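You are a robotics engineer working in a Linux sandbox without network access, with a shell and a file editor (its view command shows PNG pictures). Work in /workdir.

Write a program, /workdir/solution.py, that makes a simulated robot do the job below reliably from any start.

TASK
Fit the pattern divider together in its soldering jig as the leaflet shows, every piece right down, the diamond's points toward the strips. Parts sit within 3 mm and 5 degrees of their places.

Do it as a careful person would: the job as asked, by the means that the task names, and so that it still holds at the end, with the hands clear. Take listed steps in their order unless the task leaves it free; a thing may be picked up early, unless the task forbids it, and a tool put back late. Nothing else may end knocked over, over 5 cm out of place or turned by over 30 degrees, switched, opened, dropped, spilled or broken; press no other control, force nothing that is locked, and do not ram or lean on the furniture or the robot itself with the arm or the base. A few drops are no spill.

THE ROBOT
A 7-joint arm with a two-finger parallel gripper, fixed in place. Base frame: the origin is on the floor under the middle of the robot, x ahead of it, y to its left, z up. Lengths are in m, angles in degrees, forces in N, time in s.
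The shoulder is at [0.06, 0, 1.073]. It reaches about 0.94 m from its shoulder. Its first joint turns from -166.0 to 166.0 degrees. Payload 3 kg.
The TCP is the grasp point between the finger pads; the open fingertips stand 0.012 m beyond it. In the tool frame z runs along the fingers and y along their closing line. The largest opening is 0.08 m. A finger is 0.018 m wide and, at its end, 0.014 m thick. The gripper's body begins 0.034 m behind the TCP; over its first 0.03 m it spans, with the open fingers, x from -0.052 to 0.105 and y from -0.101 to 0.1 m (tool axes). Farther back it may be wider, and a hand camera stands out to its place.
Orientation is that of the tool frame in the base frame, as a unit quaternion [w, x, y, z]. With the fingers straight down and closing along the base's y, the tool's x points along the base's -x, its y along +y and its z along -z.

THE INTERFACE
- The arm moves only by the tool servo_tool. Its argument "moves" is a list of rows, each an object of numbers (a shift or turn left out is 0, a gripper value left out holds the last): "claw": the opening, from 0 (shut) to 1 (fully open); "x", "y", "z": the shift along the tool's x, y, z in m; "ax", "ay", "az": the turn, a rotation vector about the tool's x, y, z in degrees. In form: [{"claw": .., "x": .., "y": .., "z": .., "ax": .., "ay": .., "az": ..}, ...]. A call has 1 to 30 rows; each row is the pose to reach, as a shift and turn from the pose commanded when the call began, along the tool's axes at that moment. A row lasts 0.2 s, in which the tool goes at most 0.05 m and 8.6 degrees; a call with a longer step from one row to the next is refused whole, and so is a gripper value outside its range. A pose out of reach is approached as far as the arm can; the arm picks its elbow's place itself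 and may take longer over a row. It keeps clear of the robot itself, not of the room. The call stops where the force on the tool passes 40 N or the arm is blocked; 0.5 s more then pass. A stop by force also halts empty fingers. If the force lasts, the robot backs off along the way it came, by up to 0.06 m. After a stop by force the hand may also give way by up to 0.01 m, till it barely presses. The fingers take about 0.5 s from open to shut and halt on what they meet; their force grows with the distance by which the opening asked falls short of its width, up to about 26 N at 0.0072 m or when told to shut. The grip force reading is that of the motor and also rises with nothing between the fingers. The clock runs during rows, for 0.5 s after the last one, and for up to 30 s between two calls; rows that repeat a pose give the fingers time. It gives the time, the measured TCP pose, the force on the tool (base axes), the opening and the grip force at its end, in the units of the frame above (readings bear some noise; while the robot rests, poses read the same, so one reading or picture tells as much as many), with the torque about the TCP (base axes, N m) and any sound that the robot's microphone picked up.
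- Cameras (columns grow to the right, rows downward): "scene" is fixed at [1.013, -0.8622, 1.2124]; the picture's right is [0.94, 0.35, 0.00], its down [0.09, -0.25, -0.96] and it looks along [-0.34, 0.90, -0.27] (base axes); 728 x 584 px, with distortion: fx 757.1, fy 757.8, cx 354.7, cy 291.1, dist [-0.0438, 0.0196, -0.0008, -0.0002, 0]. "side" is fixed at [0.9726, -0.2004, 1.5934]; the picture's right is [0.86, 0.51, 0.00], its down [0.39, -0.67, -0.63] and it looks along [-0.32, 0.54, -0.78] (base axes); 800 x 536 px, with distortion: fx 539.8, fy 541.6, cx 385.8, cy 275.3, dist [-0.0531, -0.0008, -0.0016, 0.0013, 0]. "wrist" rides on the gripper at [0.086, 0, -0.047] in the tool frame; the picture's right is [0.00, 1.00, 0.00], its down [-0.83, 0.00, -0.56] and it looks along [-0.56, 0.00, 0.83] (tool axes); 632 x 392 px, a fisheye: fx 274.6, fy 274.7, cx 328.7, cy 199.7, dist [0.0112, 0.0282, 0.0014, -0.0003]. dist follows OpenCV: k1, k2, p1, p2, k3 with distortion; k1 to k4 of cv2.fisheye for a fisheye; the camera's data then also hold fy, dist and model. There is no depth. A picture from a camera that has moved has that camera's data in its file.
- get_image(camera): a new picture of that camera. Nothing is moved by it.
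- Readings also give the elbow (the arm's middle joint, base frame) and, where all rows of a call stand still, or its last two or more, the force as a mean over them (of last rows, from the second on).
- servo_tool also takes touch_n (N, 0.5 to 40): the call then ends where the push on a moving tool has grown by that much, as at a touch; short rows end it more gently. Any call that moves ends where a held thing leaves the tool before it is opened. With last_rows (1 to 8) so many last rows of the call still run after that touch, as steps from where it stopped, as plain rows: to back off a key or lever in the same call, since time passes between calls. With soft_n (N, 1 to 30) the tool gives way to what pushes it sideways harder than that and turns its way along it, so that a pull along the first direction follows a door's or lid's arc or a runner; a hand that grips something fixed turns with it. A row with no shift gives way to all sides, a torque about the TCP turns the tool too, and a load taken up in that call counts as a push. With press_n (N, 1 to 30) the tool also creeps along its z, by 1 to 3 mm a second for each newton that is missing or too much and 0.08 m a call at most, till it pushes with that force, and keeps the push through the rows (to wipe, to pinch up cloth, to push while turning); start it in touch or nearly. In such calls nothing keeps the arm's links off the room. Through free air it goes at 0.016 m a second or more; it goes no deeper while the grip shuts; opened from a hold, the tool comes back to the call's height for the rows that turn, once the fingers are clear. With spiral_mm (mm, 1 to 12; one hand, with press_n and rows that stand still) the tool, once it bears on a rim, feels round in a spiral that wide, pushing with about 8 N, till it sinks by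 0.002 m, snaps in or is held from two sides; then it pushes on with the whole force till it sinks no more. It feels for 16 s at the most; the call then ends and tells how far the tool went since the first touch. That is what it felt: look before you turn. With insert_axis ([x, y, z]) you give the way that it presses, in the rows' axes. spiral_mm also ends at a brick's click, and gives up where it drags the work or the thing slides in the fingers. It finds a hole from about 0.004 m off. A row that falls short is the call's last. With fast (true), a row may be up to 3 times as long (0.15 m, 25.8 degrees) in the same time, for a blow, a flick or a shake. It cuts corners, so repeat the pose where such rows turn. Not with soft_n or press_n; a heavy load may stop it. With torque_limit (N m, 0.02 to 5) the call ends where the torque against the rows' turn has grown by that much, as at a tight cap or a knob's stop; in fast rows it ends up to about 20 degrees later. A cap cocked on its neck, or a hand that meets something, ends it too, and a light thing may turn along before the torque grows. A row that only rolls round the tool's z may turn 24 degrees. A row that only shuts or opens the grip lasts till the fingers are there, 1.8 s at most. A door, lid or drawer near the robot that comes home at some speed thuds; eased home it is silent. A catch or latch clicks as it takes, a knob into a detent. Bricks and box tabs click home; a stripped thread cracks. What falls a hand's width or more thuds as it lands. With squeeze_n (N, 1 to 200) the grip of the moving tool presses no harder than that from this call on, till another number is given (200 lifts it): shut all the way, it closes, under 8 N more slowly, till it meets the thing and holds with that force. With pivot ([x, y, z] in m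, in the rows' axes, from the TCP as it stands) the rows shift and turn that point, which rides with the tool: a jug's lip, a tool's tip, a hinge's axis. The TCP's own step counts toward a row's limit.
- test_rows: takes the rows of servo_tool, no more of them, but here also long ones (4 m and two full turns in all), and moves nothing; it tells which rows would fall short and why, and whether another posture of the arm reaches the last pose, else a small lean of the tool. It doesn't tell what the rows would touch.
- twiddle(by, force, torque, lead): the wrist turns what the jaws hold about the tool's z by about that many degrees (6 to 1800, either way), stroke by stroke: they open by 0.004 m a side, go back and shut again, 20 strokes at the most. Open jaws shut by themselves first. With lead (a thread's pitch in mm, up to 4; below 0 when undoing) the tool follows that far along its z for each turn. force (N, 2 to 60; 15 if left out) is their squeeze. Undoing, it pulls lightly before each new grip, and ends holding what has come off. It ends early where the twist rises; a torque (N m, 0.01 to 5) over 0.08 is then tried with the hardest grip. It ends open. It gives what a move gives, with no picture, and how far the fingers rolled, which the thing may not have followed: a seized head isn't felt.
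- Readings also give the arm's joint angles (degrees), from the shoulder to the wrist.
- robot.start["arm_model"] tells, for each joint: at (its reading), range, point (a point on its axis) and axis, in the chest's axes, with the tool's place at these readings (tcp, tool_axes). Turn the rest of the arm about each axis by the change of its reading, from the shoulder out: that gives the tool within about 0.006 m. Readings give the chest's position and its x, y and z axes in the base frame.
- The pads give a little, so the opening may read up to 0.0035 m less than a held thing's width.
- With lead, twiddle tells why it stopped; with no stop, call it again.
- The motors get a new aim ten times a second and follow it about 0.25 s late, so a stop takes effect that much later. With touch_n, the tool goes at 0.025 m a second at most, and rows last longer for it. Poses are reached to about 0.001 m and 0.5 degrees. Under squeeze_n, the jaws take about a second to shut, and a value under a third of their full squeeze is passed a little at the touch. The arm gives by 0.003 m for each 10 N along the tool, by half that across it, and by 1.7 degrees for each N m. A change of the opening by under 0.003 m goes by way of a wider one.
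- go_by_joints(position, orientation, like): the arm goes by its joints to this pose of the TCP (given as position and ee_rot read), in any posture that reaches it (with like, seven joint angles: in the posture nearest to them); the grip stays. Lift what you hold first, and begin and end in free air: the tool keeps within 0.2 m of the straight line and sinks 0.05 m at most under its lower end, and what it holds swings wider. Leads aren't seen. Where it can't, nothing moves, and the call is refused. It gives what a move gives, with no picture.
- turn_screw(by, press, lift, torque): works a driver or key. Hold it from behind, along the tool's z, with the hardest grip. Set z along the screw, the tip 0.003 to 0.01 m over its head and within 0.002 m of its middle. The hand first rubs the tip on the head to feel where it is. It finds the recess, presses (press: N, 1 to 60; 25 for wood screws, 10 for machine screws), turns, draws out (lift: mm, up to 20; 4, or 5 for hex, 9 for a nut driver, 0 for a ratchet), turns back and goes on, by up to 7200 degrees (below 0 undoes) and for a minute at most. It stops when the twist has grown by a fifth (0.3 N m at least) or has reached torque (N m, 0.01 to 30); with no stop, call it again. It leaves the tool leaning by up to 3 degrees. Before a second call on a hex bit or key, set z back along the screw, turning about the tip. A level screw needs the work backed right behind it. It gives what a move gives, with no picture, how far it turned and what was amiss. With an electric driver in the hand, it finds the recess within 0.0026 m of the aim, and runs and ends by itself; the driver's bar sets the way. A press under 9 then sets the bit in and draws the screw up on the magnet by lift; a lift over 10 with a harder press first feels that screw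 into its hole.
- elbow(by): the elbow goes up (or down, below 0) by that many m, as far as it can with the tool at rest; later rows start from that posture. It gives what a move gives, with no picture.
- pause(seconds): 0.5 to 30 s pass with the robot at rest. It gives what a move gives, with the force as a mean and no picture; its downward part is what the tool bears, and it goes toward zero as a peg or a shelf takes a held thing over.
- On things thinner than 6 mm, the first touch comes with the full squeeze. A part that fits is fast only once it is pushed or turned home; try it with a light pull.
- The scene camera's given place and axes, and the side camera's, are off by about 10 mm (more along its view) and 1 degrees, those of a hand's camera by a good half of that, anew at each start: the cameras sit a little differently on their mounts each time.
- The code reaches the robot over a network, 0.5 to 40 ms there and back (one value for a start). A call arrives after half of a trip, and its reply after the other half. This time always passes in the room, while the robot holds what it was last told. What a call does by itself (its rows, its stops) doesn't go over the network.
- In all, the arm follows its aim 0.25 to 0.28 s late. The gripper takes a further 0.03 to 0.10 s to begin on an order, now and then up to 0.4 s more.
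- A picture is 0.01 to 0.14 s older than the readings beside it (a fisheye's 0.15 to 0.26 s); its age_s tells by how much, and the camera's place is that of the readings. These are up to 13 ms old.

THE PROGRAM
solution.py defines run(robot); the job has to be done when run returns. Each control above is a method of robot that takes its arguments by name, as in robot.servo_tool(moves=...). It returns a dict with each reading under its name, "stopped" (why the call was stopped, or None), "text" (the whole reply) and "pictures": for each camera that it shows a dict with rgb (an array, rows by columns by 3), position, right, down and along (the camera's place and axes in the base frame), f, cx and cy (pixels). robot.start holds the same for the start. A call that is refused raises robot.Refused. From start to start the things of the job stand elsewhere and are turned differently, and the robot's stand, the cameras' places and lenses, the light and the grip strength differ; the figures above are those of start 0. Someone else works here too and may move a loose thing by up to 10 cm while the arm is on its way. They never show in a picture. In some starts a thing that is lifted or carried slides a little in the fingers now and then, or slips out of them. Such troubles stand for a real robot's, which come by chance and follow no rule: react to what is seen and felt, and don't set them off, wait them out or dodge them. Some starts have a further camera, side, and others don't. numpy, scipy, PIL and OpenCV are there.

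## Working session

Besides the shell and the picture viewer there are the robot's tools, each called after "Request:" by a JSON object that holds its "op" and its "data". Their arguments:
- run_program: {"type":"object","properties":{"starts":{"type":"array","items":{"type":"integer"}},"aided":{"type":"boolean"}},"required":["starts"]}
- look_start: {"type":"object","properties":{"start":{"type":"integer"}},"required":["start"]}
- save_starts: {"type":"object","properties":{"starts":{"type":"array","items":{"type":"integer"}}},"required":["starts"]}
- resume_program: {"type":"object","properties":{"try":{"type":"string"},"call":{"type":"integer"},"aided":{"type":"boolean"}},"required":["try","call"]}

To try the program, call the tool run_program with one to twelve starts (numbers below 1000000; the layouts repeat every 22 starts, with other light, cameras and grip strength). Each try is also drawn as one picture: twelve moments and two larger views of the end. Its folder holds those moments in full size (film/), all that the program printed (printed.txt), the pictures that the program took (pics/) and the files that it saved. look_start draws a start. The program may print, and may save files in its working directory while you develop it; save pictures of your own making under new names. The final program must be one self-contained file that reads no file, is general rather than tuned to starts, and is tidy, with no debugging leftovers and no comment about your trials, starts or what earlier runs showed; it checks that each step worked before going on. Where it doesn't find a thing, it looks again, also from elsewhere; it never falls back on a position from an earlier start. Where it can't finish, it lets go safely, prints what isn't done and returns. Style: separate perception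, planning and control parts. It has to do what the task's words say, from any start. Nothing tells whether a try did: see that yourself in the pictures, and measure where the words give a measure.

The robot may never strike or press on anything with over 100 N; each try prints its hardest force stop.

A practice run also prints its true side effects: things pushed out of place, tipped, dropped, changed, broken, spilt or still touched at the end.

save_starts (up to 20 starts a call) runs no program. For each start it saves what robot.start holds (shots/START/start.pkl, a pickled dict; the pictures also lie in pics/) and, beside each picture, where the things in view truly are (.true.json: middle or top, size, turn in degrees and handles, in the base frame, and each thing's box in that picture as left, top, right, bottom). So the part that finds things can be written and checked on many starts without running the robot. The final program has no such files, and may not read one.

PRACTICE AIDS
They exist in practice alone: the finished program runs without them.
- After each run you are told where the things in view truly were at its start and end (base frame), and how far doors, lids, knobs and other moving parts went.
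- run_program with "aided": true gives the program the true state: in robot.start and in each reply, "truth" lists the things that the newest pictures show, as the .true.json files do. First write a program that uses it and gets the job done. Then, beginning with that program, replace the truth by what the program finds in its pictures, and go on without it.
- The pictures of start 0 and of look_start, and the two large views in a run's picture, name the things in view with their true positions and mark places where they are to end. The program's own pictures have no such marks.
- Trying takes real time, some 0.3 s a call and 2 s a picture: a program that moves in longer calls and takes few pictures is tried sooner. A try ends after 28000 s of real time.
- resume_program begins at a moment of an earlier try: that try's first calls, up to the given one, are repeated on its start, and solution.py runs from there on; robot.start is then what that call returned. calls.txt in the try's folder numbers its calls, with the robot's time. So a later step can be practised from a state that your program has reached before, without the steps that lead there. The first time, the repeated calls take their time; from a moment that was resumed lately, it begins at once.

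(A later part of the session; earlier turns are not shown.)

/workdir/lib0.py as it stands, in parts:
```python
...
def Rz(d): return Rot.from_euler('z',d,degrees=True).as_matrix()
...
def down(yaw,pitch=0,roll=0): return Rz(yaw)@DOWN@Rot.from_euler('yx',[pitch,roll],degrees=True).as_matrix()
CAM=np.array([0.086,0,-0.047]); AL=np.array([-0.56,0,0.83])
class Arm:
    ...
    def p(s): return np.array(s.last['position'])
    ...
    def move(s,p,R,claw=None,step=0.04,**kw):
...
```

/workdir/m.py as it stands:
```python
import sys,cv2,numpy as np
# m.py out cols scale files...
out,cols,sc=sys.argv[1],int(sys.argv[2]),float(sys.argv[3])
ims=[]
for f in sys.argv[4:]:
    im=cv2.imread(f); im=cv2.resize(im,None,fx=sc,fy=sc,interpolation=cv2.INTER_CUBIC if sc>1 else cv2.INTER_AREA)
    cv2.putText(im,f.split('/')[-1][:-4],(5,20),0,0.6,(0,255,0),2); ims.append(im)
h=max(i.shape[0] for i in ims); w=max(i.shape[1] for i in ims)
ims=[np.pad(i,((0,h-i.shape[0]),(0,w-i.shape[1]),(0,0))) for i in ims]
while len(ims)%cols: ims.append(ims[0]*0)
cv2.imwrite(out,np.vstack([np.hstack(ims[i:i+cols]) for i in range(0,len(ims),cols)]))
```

View /workdir/v/a.png

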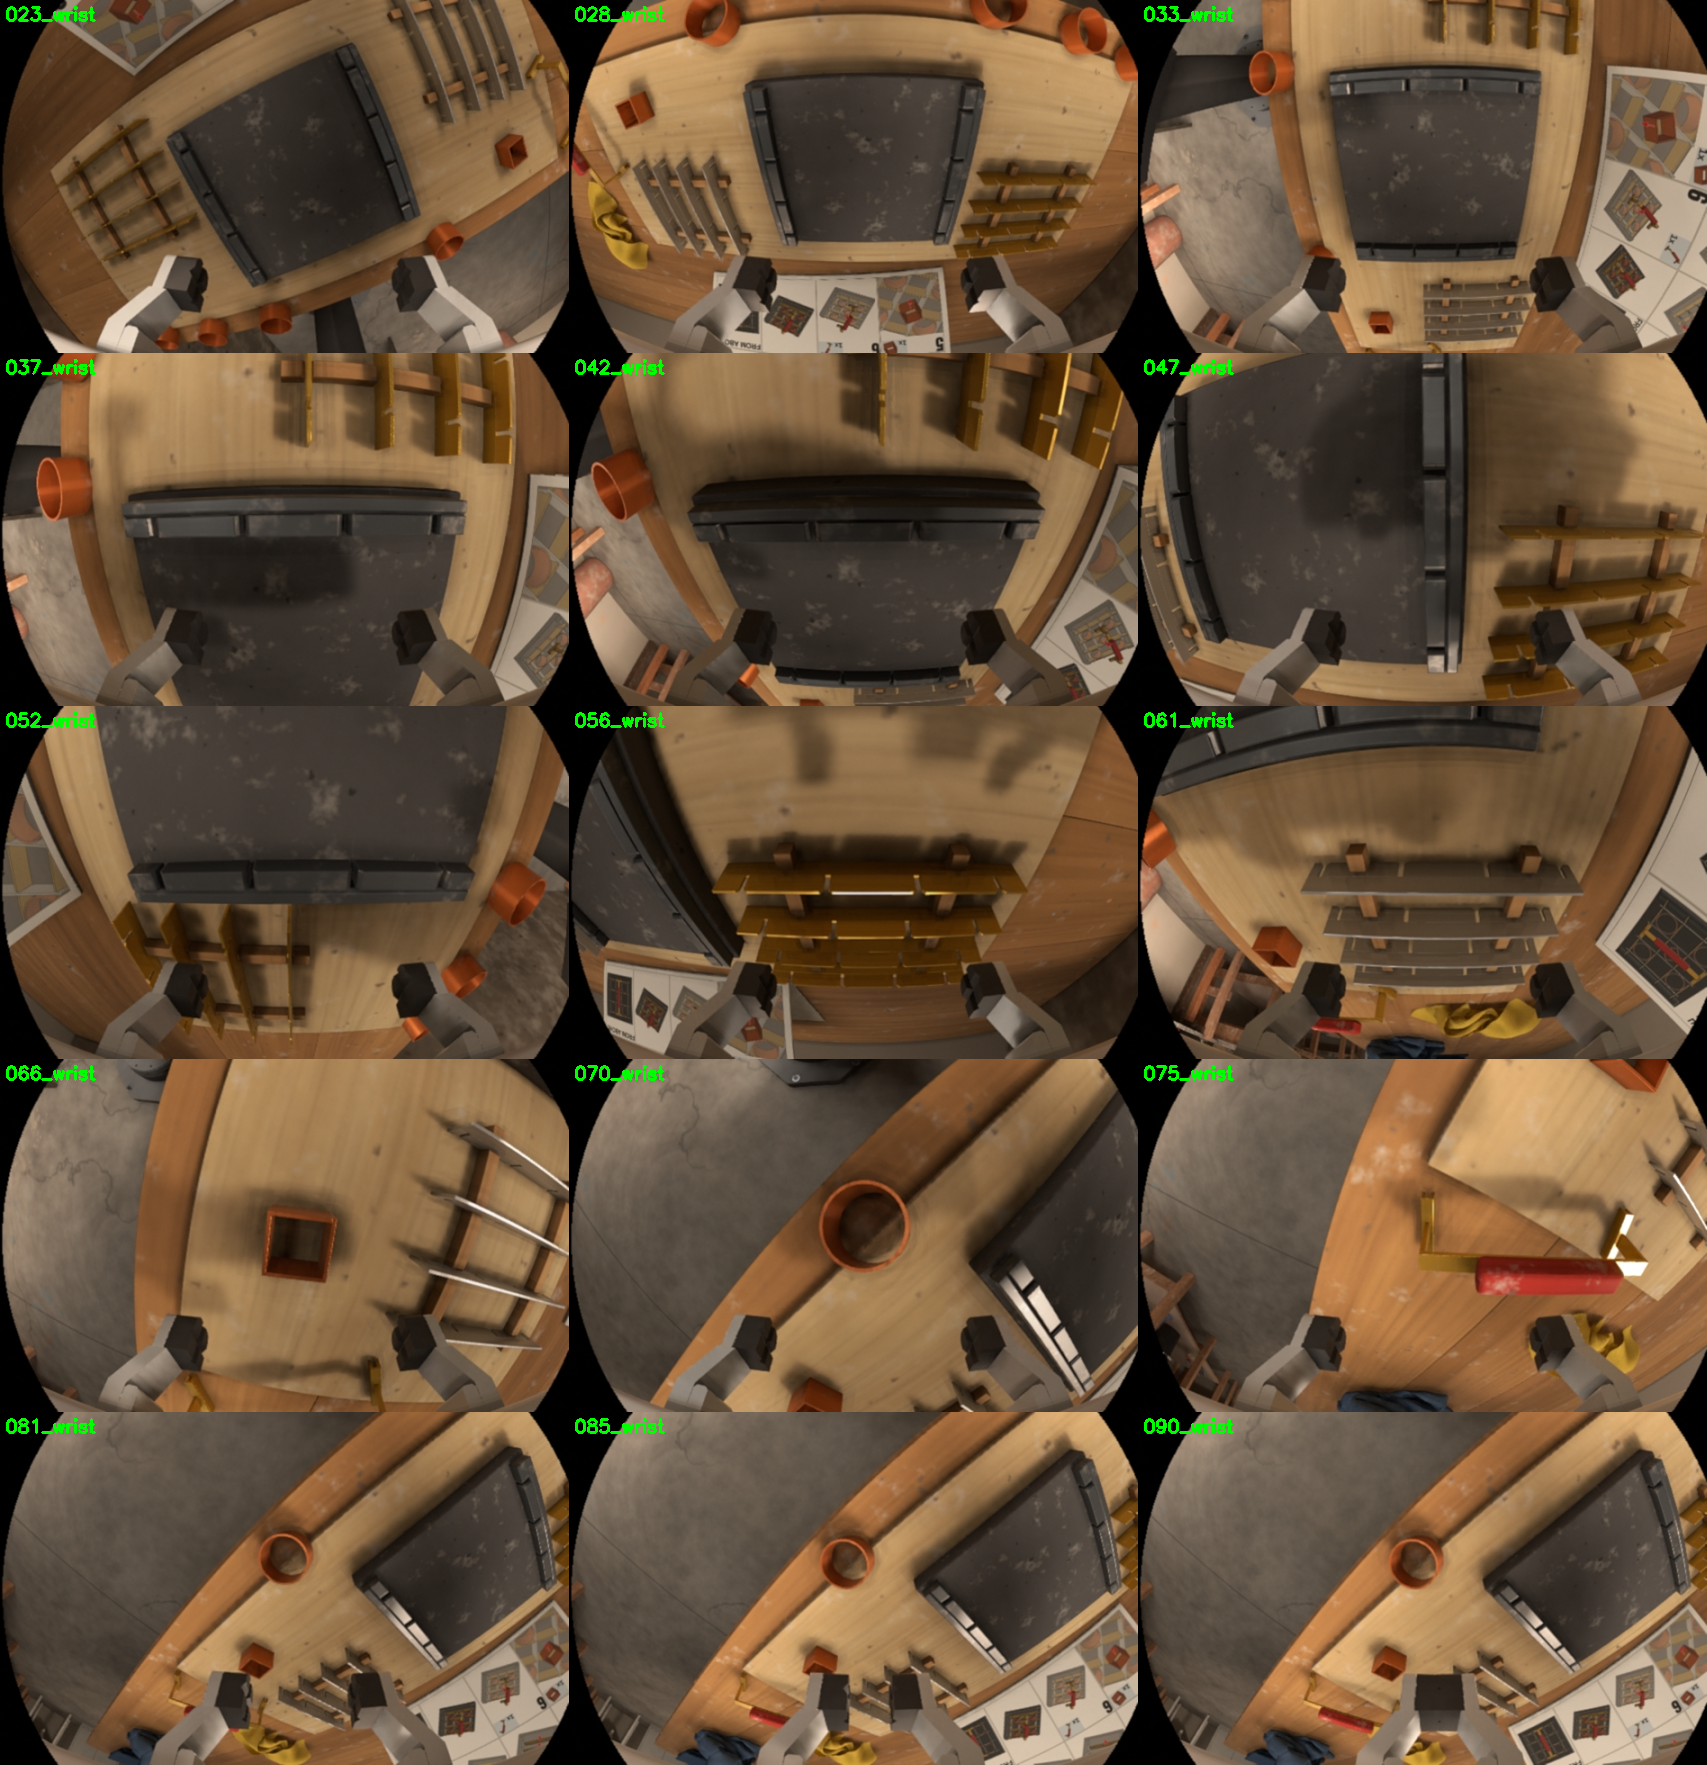

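```bash
cd /workdir; sed -i 's/L\[:20\]/L[:19]/' meas.py; rm v/a.png; python3 meas.py
```

```text
(no output)
```

View /workdir/v/a.png

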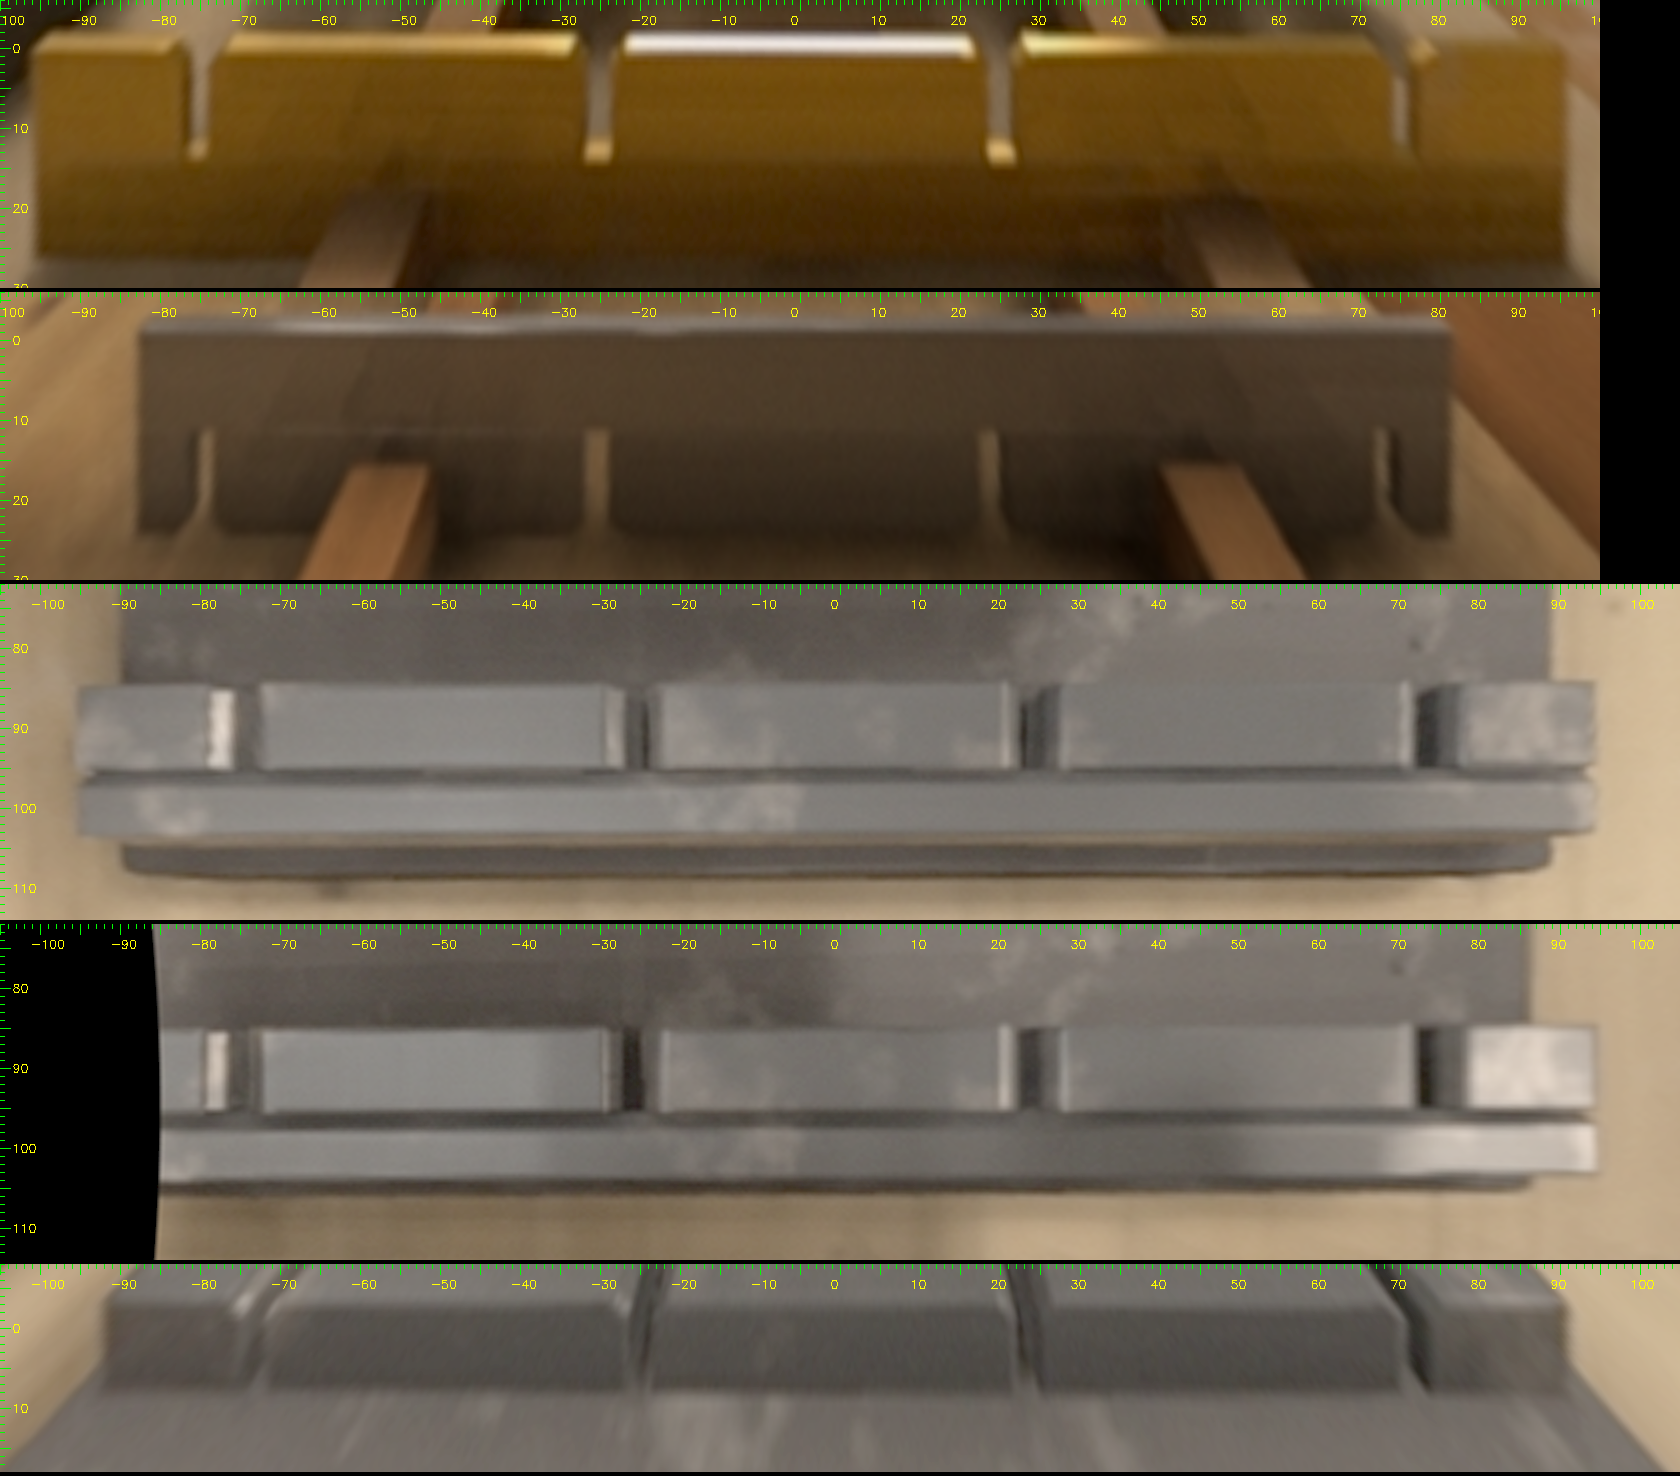

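```bash
cd /workdir; cat lib0.py > solution.py; cat >> solution.py <<'E'
def run(robot):
    a=Arm(robot)
    R=down(-45); p=np.array([0.614,0.395,0.84])
    a.move(p,R)
    def rep(tag,c):
        print(tag,np.round(c,2),np.round(R.T@(a.p-p)*1000,1),np.round(Rot.from_matrix(R.T@a.R).as_rotvec(degrees=True),2),a.last['time_s'])
    for k in 'xyz':
        c=0
        for d in [0.5]*5+[-0.5]*7+[2,-3,3]:
            c+=d; a.last=robot.servo_tool(moves=[{k:d/1000}]); rep(k,c)
    c=0
    for d in [0.2]*4+[-0.2]*6:
        c+=d; a.last=robot.servo_tool(moves=[{'az':d}]); rep('az',c)
    for k in 'xyz':
      for sg in (1,-1):
        a.last=robot.servo_tool(moves=[{k:sg*0.02},{}]); rep('back'+k,sg)
    for i in range(2):
        a.last=robot.servo_tool(moves=[{}]*10); rep('still',0)
    for i in range(2):
        a.last=robot.servo_tool(moves=[{'z':-0.02},{'z':-0.01},{'z':-0.005},{'z':-0.002},{}]); rep('slow',0)
E
```

```text
(no output)
```

Request:
{"op": "run_program", "data": {"starts": [0], "aided": true}}

```text
start 0: the program ran to its end; ended at 56 s after 66 calls; force stops 0; side effects: none; picture: runs/006_start0/film.png
truly, at the start (base frame, m): soldering jig middle [0.614, 0.395, 0.765], turned 136.0 degrees; long brass strip middle [0.548, 0.647, 0.762], turned -45.0 degrees; tinned cross strip middle [0.788, 0.315, 0.762], turned 45.0 degrees; copper ring middle [0.277, 0.505, 0.76], turned -54.0 degrees; long brass strip middle [0.518, 0.617, 0.762], turned -45.0 degrees; tinned cross strip middle [0.818, 0.285, 0.762], turned 45.0 degrees; copper ring middle [0.337, 0.43, 0.758], turned -25.0 degrees; long brass strip middle [0.489, 0.588, 0.762], turned -45.0 degrees; tinned cross strip middle [0.848, 0.255, 0.762], turned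 45.0 degrees; copper ring middle [0.409, 0.352, 0.757], turned 54.0 degrees; long brass strip middle [0.459, 0.558, 0.762], turned -45.0 degrees; tinned cross strip middle [0.878, 0.226, 0.762], turned 45.0 degrees; copper ring middle [0.596, 0.183, 0.76], turned -167.0 degrees; copper diamond middle [0.742, 0.141, 0.762], turned -37.0 degrees; bridge handle middle [0.85, 0.064, 0.776], turned 162.0 degrees; divider board middle [0.636, 0.382, 0.75], turned -45.0 degrees
truly, at the end (base frame, m): soldering jig middle [0.614, 0.395, 0.765], turned 136.0 degrees; long brass strip middle [0.548, 0.647, 0.762], turned -45.0 degrees; tinned cross strip middle [0.788, 0.315, 0.762], turned 45.0 degrees; copper ring middle [0.277, 0.505, 0.76], turned -54.0 degrees; long brass strip middle [0.518, 0.617, 0.762], turned -45.0 degrees; tinned cross strip middle [0.818, 0.285, 0.762], turned 45.0 degrees; copper ring middle [0.337, 0.43, 0.758], turned -25.0 degrees; long brass strip middle [0.489, 0.588, 0.762], turned -45.0 degrees; tinned cross strip middle [0.848, 0.255, 0.762], turned 45.0 degrees; copper ring middle [0.409, 0.352, 0.757], turned 54.0 degrees; long brass strip middle [0.459, 0.558, 0.762], turned -45.0 degrees; tinned cross strip middle [0.878, 0.226, 0.762], turned 45.0 degrees; copper ring middle [0.596, 0.183, 0.76], turned -167.0 degrees; copper diamond middle [0.742, 0.141, 0.762], turned -37.0 degrees; bridge handle middle [0.85, 0.064, 0.776], turned 162.0 degrees; divider board middle [0.636, 0.382, 0.75], turned -45.0 degrees
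 11.3
x 1.0 [ 1.4  0.3 -0.1] [ 0.02 -0.26  0.03] 12.1
x -2.0 [-1.7 -0.  -0.9] [ 0.02 -0.26  0.03] 12.8
x 1.0 [ 1.3 -0.7 -2. ] [ 0.02 -0.26  0.03] 13.5
y 0.5 [ 1.1 -0.6 -0.7] [ 0.02 -0.26  0.03] 14.2
y 1.0 [ 1.6  0.9 -0.7] [ 0.02 -0.26  0.03] 14.9
y 1.5 [1.3 1.6 0.2] [ 0.02 -0.26  0.03] 15.6
y 2.0 [1.3 1.6 0.3] [ 0.02 -0.26  0.03] 16.4
y 2.5 [ 1.2  1.9 -0.9] [ 0.02 -0.26  0.03] 17.1
y 2.0 [1.1 1.7 0.3] [ 0.02 -0.26  0.03] 17.8
y 1.5 [1.5 0.9 0.3] [ 0.02 -0.26  0.03] 18.5
y 1.0 [1.5 1.1 0.3] [ 0.02 -0.26  0.03] 19.2
y 0.5 [1.4 1.  0.3] [ 0.02 -0.26  0.03] 19.9
y 0.0 [ 1.4 -0.1  0.1] [ 0.02 -0.26  0.03] 20.6
y -0.5 [ 0.3 -0.3  0.4] [ 0.02 -0.26  0.03] 21.4
y -1.0 [ 1.1 -1.5 -0.9] [ 0.02 -0.26  0.03] 22.1
y 1.0 [ 1.1  1.  -0.6] [ 0.02 -0.26  0.03] 22.8
y -2.0 [ 0.5 -2.3 -0.6] [ 0.02 -0.26  0.03] 23.5
y 1.0 [ 1.1  1.7 -0.8] [ 0.02 -0.26  0.03] 24.2
z 0.5 [1.  1.4 0.2] [ 0.02 -0.26  0.03] 24.9
z 1.0 [1.  1.4 0.5] [ 0.02 -0.26  0.03] 25.7
z 1.5 [-0.   1.   1.5] [ 0.02 -0.26  0.03] 26.4
z 2.0 [-0.   1.   1.5] [ 0.02 -0.26  0.03] 27.1
z 2.5 [1.4 0.4 1.5] [ 0.02 -0.26  0.03] 27.8
z 2.0 [1.3 0.5 1.4] [ 0.02 -0.26  0.03] 28.5
z 1.5 [1.3 0.5 1.5] [ 0.02 -0.26  0.03] 29.2
z 1.0 [1.3 0.5 1.4] [ 0.02 -0.26  0.03] 30.0
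z 0.5 [1.1 1.4 1.2] [ 0.02 -0.26  0.03] 30.7
z 0.0 [1.3 1.3 0.1] [ 0.02 -0.26  0.03] 31.4
z -0.5 [ 1.3  1.  -0.8] [ 0.02 -0.26  0.03] 32.1
z -1.0 [ 1.3  1.  -0.7] [ 0.02 -0.26  0.03] 32.8
z 1.0 [0.8 2.1 1.2] [ 0.02 -0.26  0.03] 33.5
z -2.0 [ 2.2  1.5 -1.6] [ 0.02 -0.26  0.03] 34.3
z 1.0 [2.1 1.6 0.6] [ 0.02 -0.26  0.03] 35.0
az 0.2 [1.2 1.3 0.6] [ 0.02 -0.26  0.03] 35.7
az 0.4 [2.  1.7 0.7] [ 0.02 -0.26  0.54] 36.4
az 0.6 [1.1 1.1 0.9] [ 0.02 -0.26  0.54] 37.1
az 0.8 [1.2 1.2 0.7] [ 0.02 -0.26  0.54] 37.9
az 0.6 [ 1.3  1.  -0.4] [ 0.02 -0.26  0.54] 38.6
az 0.4 [0.2 0.6 0.6] [ 0.02 -0.26  0.54] 39.3
az 0.2 [0.5 0.8 0.5] [ 0.02 -0.26  0.03] 40.0
az 0.0 [0.3 0.7 0.5] [ 0.02 -0.26  0.03] 40.7
az -0.2 [0.3 0.7 0.5] [ 0.02 -0.26  0.03] 41.4
az -0.4 [0.4 0.8 0.5] [ 0.02 -0.26 -0.48] 42.1
backx 1 [0.1 0.4 0.7] [ 0.02 -0.26 -0.48] 43.2
backx -1 [-0.8 -0.8  2.2] [ 0.12 -0.3  -0.33] 44.1
backy 1 [ 0.5 -1.5  2.1] [ 0.02 -0.26 -0.48] 45.0
backy -1 [0.1 0.2 1.2] [ 0.06 -0.15 -0.44] 46.0
backz 1 [0.8 0.6 3.7] [ 0.06 -0.15 -0.48] 46.9
backz -1 [-0.3  2.3  3.2] [ 0.02 -0.26 -0.48] 48.0
still 0 [-0.4  2.2  3.3] [ 0.02 -0.26 -0.48] 50.5
still 0 [-0.4  2.2  3.3] [ 0.02 -0.26 -0.48] 53.0
slow 0 [1.6 1.6 1.6] [ 0.02 -0.26 -0.48] 54.5
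slow 0 [0.8 1.7 0.9] [ 0.02 -0.26 -0.48] 56.0
```

```bash
cd /workdir; cat runs/006*/printed.txt | tr -s ' '
```

```text
move [0.614 0.395 0.84 ] err mm [ 0.9 -1. 1.7] [0.41 0.08 0.18] None [31.3, 39.6, 4.7, 95.9, -4.7, 44.8, 83.5] []
x 0.5 [-1. -0.6 -1.1] [ 0.02 -0.26 0.03] 3.3
x 1.0 [ 0.6 -1. -0.9] [ 0.02 -0.26 0.03] 4.0
x 1.5 [ 1.5 -0.2 0.3] [ 0.02 -0.26 0.03] 4.7
x 2.0 [ 2.4 -0.1 0.1] [ 0.02 -0.26 0.03] 5.5
x 2.5 [ 2.4 -0.3 0.3] [ 0.02 -0.26 0.03] 6.2
x 2.0 [ 2.4 -0.3 0.2] [ 0.02 -0.26 0.03] 6.9
x 1.5 [ 1.2 -0.5 0.3] [ 0.02 -0.26 0.03] 7.6
x 1.0 [0.9 0.5 0.2] [ 0.02 -0.26 0.03] 8.3
x 0.5 [-0.3 -0. 0.5] [ 0.02 -0.26 0.03] 9.0
x 0.0 [-0.3 -0. 0.4] [ 0.02 -0.26 0.03] 9.8
x -0.5 [-0.9 -0.5 -0.5] [ 0.02 -0.26 0.03] 10.6
x -1.0 [-0.8 -0.4 0.2] [ 0.02 -0.26 0.03] 11.3
x 1.0 [ 1.4 0.3 -0.1] [ 0.02 -0.26 0.03] 12.1
x -2.0 [-1.7 -0. -0.9] [ 0.02 -0.26 0.03] 12.8
x 1.0 [ 1.3 -0.7 -2. ] [ 0.02 -0.26 0.03] 13.5
y 0.5 [ 1.1 -0.6 -0.7] [ 0.02 -0.26 0.03] 14.2
y 1.0 [ 1.6 0.9 -0.7] [ 0.02 -0.26 0.03] 14.9
y 1.5 [1.3 1.6 0.2] [ 0.02 -0.26 0.03] 15.6
y 2.0 [1.3 1.6 0.3] [ 0.02 -0.26 0.03] 16.4
y 2.5 [ 1.2 1.9 -0.9] [ 0.02 -0.26 0.03] 17.1
y 2.0 [1.1 1.7 0.3] [ 0.02 -0.26 0.03] 17.8
y 1.5 [1.5 0.9 0.3] [ 0.02 -0.26 0.03] 18.5
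y 1.0 [1.5 1.1 0.3] [ 0.02 -0.26 0.03] 19.2
y 0.5 [1.4 1. 0.3] [ 0.02 -0.26 0.03] 19.9
y 0.0 [ 1.4 -0.1 0.1] [ 0.02 -0.26 0.03] 20.6
y -0.5 [ 0.3 -0.3 0.4] [ 0.02 -0.26 0.03] 21.4
y -1.0 [ 1.1 -1.5 -0.9] [ 0.02 -0.26 0.03] 22.1
y 1.0 [ 1.1 1. -0.6] [ 0.02 -0.26 0.03] 22.8
y -2.0 [ 0.5 -2.3 -0.6] [ 0.02 -0.26 0.03] 23.5
y 1.0 [ 1.1 1.7 -0.8] [ 0.02 -0.26 0.03] 24.2
z 0.5 [1. 1.4 0.2] [ 0.02 -0.26 0.03] 24.9
z 1.0 [1. 1.4 0.5] [ 0.02 -0.26 0.03] 25.7
z 1.5 [-0. 1. 1.5] [ 0.02 -0.26 0.03] 26.4
z 2.0 [-0. 1. 1.5] [ 0.02 -0.26 0.03] 27.1
z 2.5 [1.4 0.4 1.5] [ 0.02 -0.26 0.03] 27.8
z 2.0 [1.3 0.5 1.4] [ 0.02 -0.26 0.03] 28.5
z 1.5 [1.3 0.5 1.5] [ 0.02 -0.26 0.03] 29.2
z 1.0 [1.3 0.5 1.4] [ 0.02 -0.26 0.03] 30.0
z 0.5 [1.1 1.4 1.2] [ 0.02 -0.26 0.03] 30.7
z 0.0 [1.3 1.3 0.1] [ 0.02 -0.26 0.03] 31.4
z -0.5 [ 1.3 1. -0.8] [ 0.02 -0.26 0.03] 32.1
z -1.0 [ 1.3 1. -0.7] [ 0.02 -0.26 0.03] 32.8
z 1.0 [0.8 2.1 1.2] [ 0.02 -0.26 0.03] 33.5
z -2.0 [ 2.2 1.5 -1.6] [ 0.02 -0.26 0.03] 34.3
z 1.0 [2.1 1.6 0.6] [ 0.02 -0.26 0.03] 35.0
az 0.2 [1.2 1.3 0.6] [ 0.02 -0.26 0.03] 35.7
az 0.4 [2. 1.7 0.7] [ 0.02 -0.26 0.54] 36.4
az 0.6 [1.1 1.1 0.9] [ 0.02 -0.26 0.54] 37.1
az 0.8 [1.2 1.2 0.7] [ 0.02 -0.26 0.54] 37.9
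az 0.6 [ 1.3 1. -0.4] [ 0.02 -0.26 0.54] 38.6
az 0.4 [0.2 0.6 0.6] [ 0.02 -0.26 0.54] 39.3
az 0.2 [0.5 0.8 0.5] [ 0.02 -0.26 0.03] 40.0
az 0.0 [0.3 0.7 0.5] [ 0.02 -0.26 0.03] 40.7
az -0.2 [0.3 0.7 0.5] [ 0.02 -0.26 0.03] 41.4
az -0.4 [0.4 0.8 0.5] [ 0.02 -0.26 -0.48] 42.1
backx 1 [0.1 0.4 0.7] [ 0.02 -0.26 -0.48] 43.2
backx -1 [-0.8 -0.8 2.2] [ 0.12 -0.3 -0.33] 44.1
backy 1 [ 0.5 -1.5 2.1] [ 0.02 -0.26 -0.48] 45.0
backy -1 [0.1 0.2 1.2] [ 0.06 -0.15 -0.44] 46.0
backz 1 [0.8 0.6 3.7] [ 0.06 -0.15 -0.48] 46.9
backz -1 [-0.3 2.3 3.2] [ 0.02 -0.26 -0.48] 48.0
still 0 [-0.4 2.2 3.3] [ 0.02 -0.26 -0.48] 50.5
still 0 [-0.4 2.2 3.3] [ 0.02 -0.26 -0.48] 53.0
slow 0 [1.6 1.6 1.6] [ 0.02 -0.26 -0.48] 54.5
slow 0 [0.8 1.7 0.9] [ 0.02 -0.26 -0.48] 56.0
```

```bash
cd /workdir
cat lib0.py > solution.py; cat >> solution.py <<'E'
def run(robot):
    a=Arm(robot); out=[]
    J=[t for t in robot.start['truth'] if 'jig' in t['name']][0]['centre']; J=np.array([J[0],J[1],0.77])
    az=np.degrees(np.arctan2(J[1],J[0]-0.06)); f=Rz(az)[:,0]; l=Rz(az)[:,1]
    def look(target,dist,yaw,pitch=0,roll=0,claw=None):
        R=down(yaw,pitch,roll); p=np.array(target)-R@(CAM+AL*dist)
        a.move(p,R,claw=claw)
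        st=robot.pause(seconds=0.6); a.last=st
        r=robot.get_image(camera='wrist'); out.append(dict(pic=r['pictures']['wrist'],state={k:v for k,v in st.items() if k not in('truth','pictures')},truth=r['truth']))
    look(J-0.04*f,0.36,az,18)
    look(J-0.09*f+0.24*l,0.27,az+20,20)
    look(J-0.09*f-0.24*l,0.27,az-20,20)
    look(J,0.20,az-80,0)
    look(J,0.19,az,10)
    look(J,0.20,az+90,15,0)
    look(J,0.20,az+180,5)
    pickle.dump(dict(views=out,truth0=robot.start['truth']),open('survey.pkl','wb'))
E
python3 - <<'E'
import pickle,numpy as np
for i in range(22):
    s=pickle.load(open(f'/workdir/shots/{i}/start.pkl','rb')); p=s['pictures']['wrist']
    print(i,np.round((p['position']-s['position'])*1000,1),p['along'],p['f'],p['cx'],p['cy'],p['rgb'].shape[:2],p['model'],s['chest position'][2],s['pictures']['scene']['position'].round(2))
E
```

```text
0 [-86.5  -0.7  47.5] [ 0.5638  0.     -0.826 ] 274.6 328.7 199.7 (392, 632) fisheye 1.0729 [ 1.01 -0.86  1.21]
1 [-84.5  -0.7  47.3] [ 5.619e-01 -2.000e-04 -8.272e-01] 274.6 328.7 199.7 (392, 632) fisheye 1.0731 [ 0.6  -0.48  1.22]
2 [-85.4  -1.2  47.2] [ 5.625e-01 -2.000e-04 -8.268e-01] 274.6 328.7 199.7 (392, 632) fisheye 1.073 [ 1.04 -0.41  1.2 ]
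3 [-84.8   0.   47.4] [ 0.5637  0.0009 -0.826 ] 274.6 328.7 199.7 (392, 632) fisheye 1.073 [ 0.96 -0.38  1.11]
4 [-85.    1.2  47.4] [ 0.5625 -0.0013 -0.8269] 274.6 328.7 199.7 (392, 632) fisheye 1.073 [ 0.95 -0.51  1.12]
5 [-86.5  -1.4  47.6] [ 0.5625  0.0017 -0.8268] 274.6 328.7 199.7 (392, 632) fisheye 1.0728 [ 0.35 -0.54  1.26]
6 [-86.8   0.5  47.5] [ 5.621e-01  3.000e-04 -8.271e-01] 274.6 328.7 199.7 (392, 632) fisheye 1.0731 [ 0.56 -0.49  1.08]
7 [-85.3  -0.1  45.2] [ 0.5621 -0.     -0.827 ] 274.6 328.7 199.7 (392, 632) fisheye 1.0729 [ 0.83 -0.78  1.35]
8 [-86.8   0.   47.3] [ 5.622e-01 -3.000e-04 -8.270e-01] 274.6 328.7 199.7 (392, 632) fisheye 1.0729 [ 0.79 -0.56  1.19]
9 [-85.7  -0.9  47.5] [ 5.643e-01  2.000e-04 -8.256e-01] 274.6 328.7 199.7 (392, 632) fisheye 1.0729 [ 0.74 -0.58  1.09]
10 [-84.4  -0.4  47.1] [ 0.5625 -0.0013 -0.8268] 274.6 328.7 199.7 (392, 632) fisheye 1.0729 [ 0.84 -0.44  1.16]
11 [-87.2   0.   47.4] [ 0.562   0.0009 -0.8271] 274.6 328.7 199.7 (392, 632) fisheye 1.0731 [ 0.93 -0.94  1.39]
12 [-83.    0.9  41.7] [ 5.622e-01 -2.000e-04 -8.269e-01] 274.6 328.7 199.7 (392, 632) fisheye 1.0731 [ 0.52 -0.51  1.14]
13 [-85.4  -1.7  47.4] [ 5.617e-01 -5.000e-04 -8.274e-01] 274.6 328.7 199.7 (392, 632) fisheye 1.073 [ 0.63 -0.5   1.2 ]
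14 [-85.8   0.9  47.6] [ 0.5634 -0.0018 -0.8262] 274.6 328.7 199.7 (392, 632) fisheye 1.0728 [ 0.57 -0.49  1.12]
15 [-86.1   1.4  47.3] [ 5.616e-01 -5.000e-04 -8.274e-01] 274.6 328.7 199.7 (392, 632) fisheye 1.0728 [ 0.93 -0.49  1.17]
16 [-84.6  -0.4  47.5] [ 0.5635  0.001  -0.8261] 274.6 328.7 199.7 (392, 632) fisheye 1.0731 [ 1.27 -0.57  1.18]
17 [-86.8  -0.6  47.2] [ 5.633e-01 -7.000e-04 -8.263e-01] 274.6 328.7 199.7 (392, 632) fisheye 1.0729 [ 1.15 -0.27  1.32]
18 [-86.9  -0.7  47.2] [ 5.620e-01  8.000e-04 -8.271e-01] 274.6 328.7 199.7 (392, 632) fisheye 1.0729 [ 0.98 -0.55  1.25]
19 [-85.9  -0.9  47.4] [ 5.623e-01 -3.000e-04 -8.269e-01] 274.6 328.7 199.7 (392, 632) fisheye 1.0728 [ 0.76 -0.46  1.3 ]
20 [-85.2  -1.3  47.5] [ 5.625e-01  2.000e-04 -8.267e-01] 274.6 328.7 199.7 (392, 632) fisheye 1.0732 [ 1.25 -0.67  1.3 ]
21 [-86.2  -1.5  47.4] [ 5.631e-01 -8.000e-04 -8.264e-01] 274.6 328.7 199.7 (392, 632) fisheye 1.073 [ 0.79 -0.78  1.25]
```

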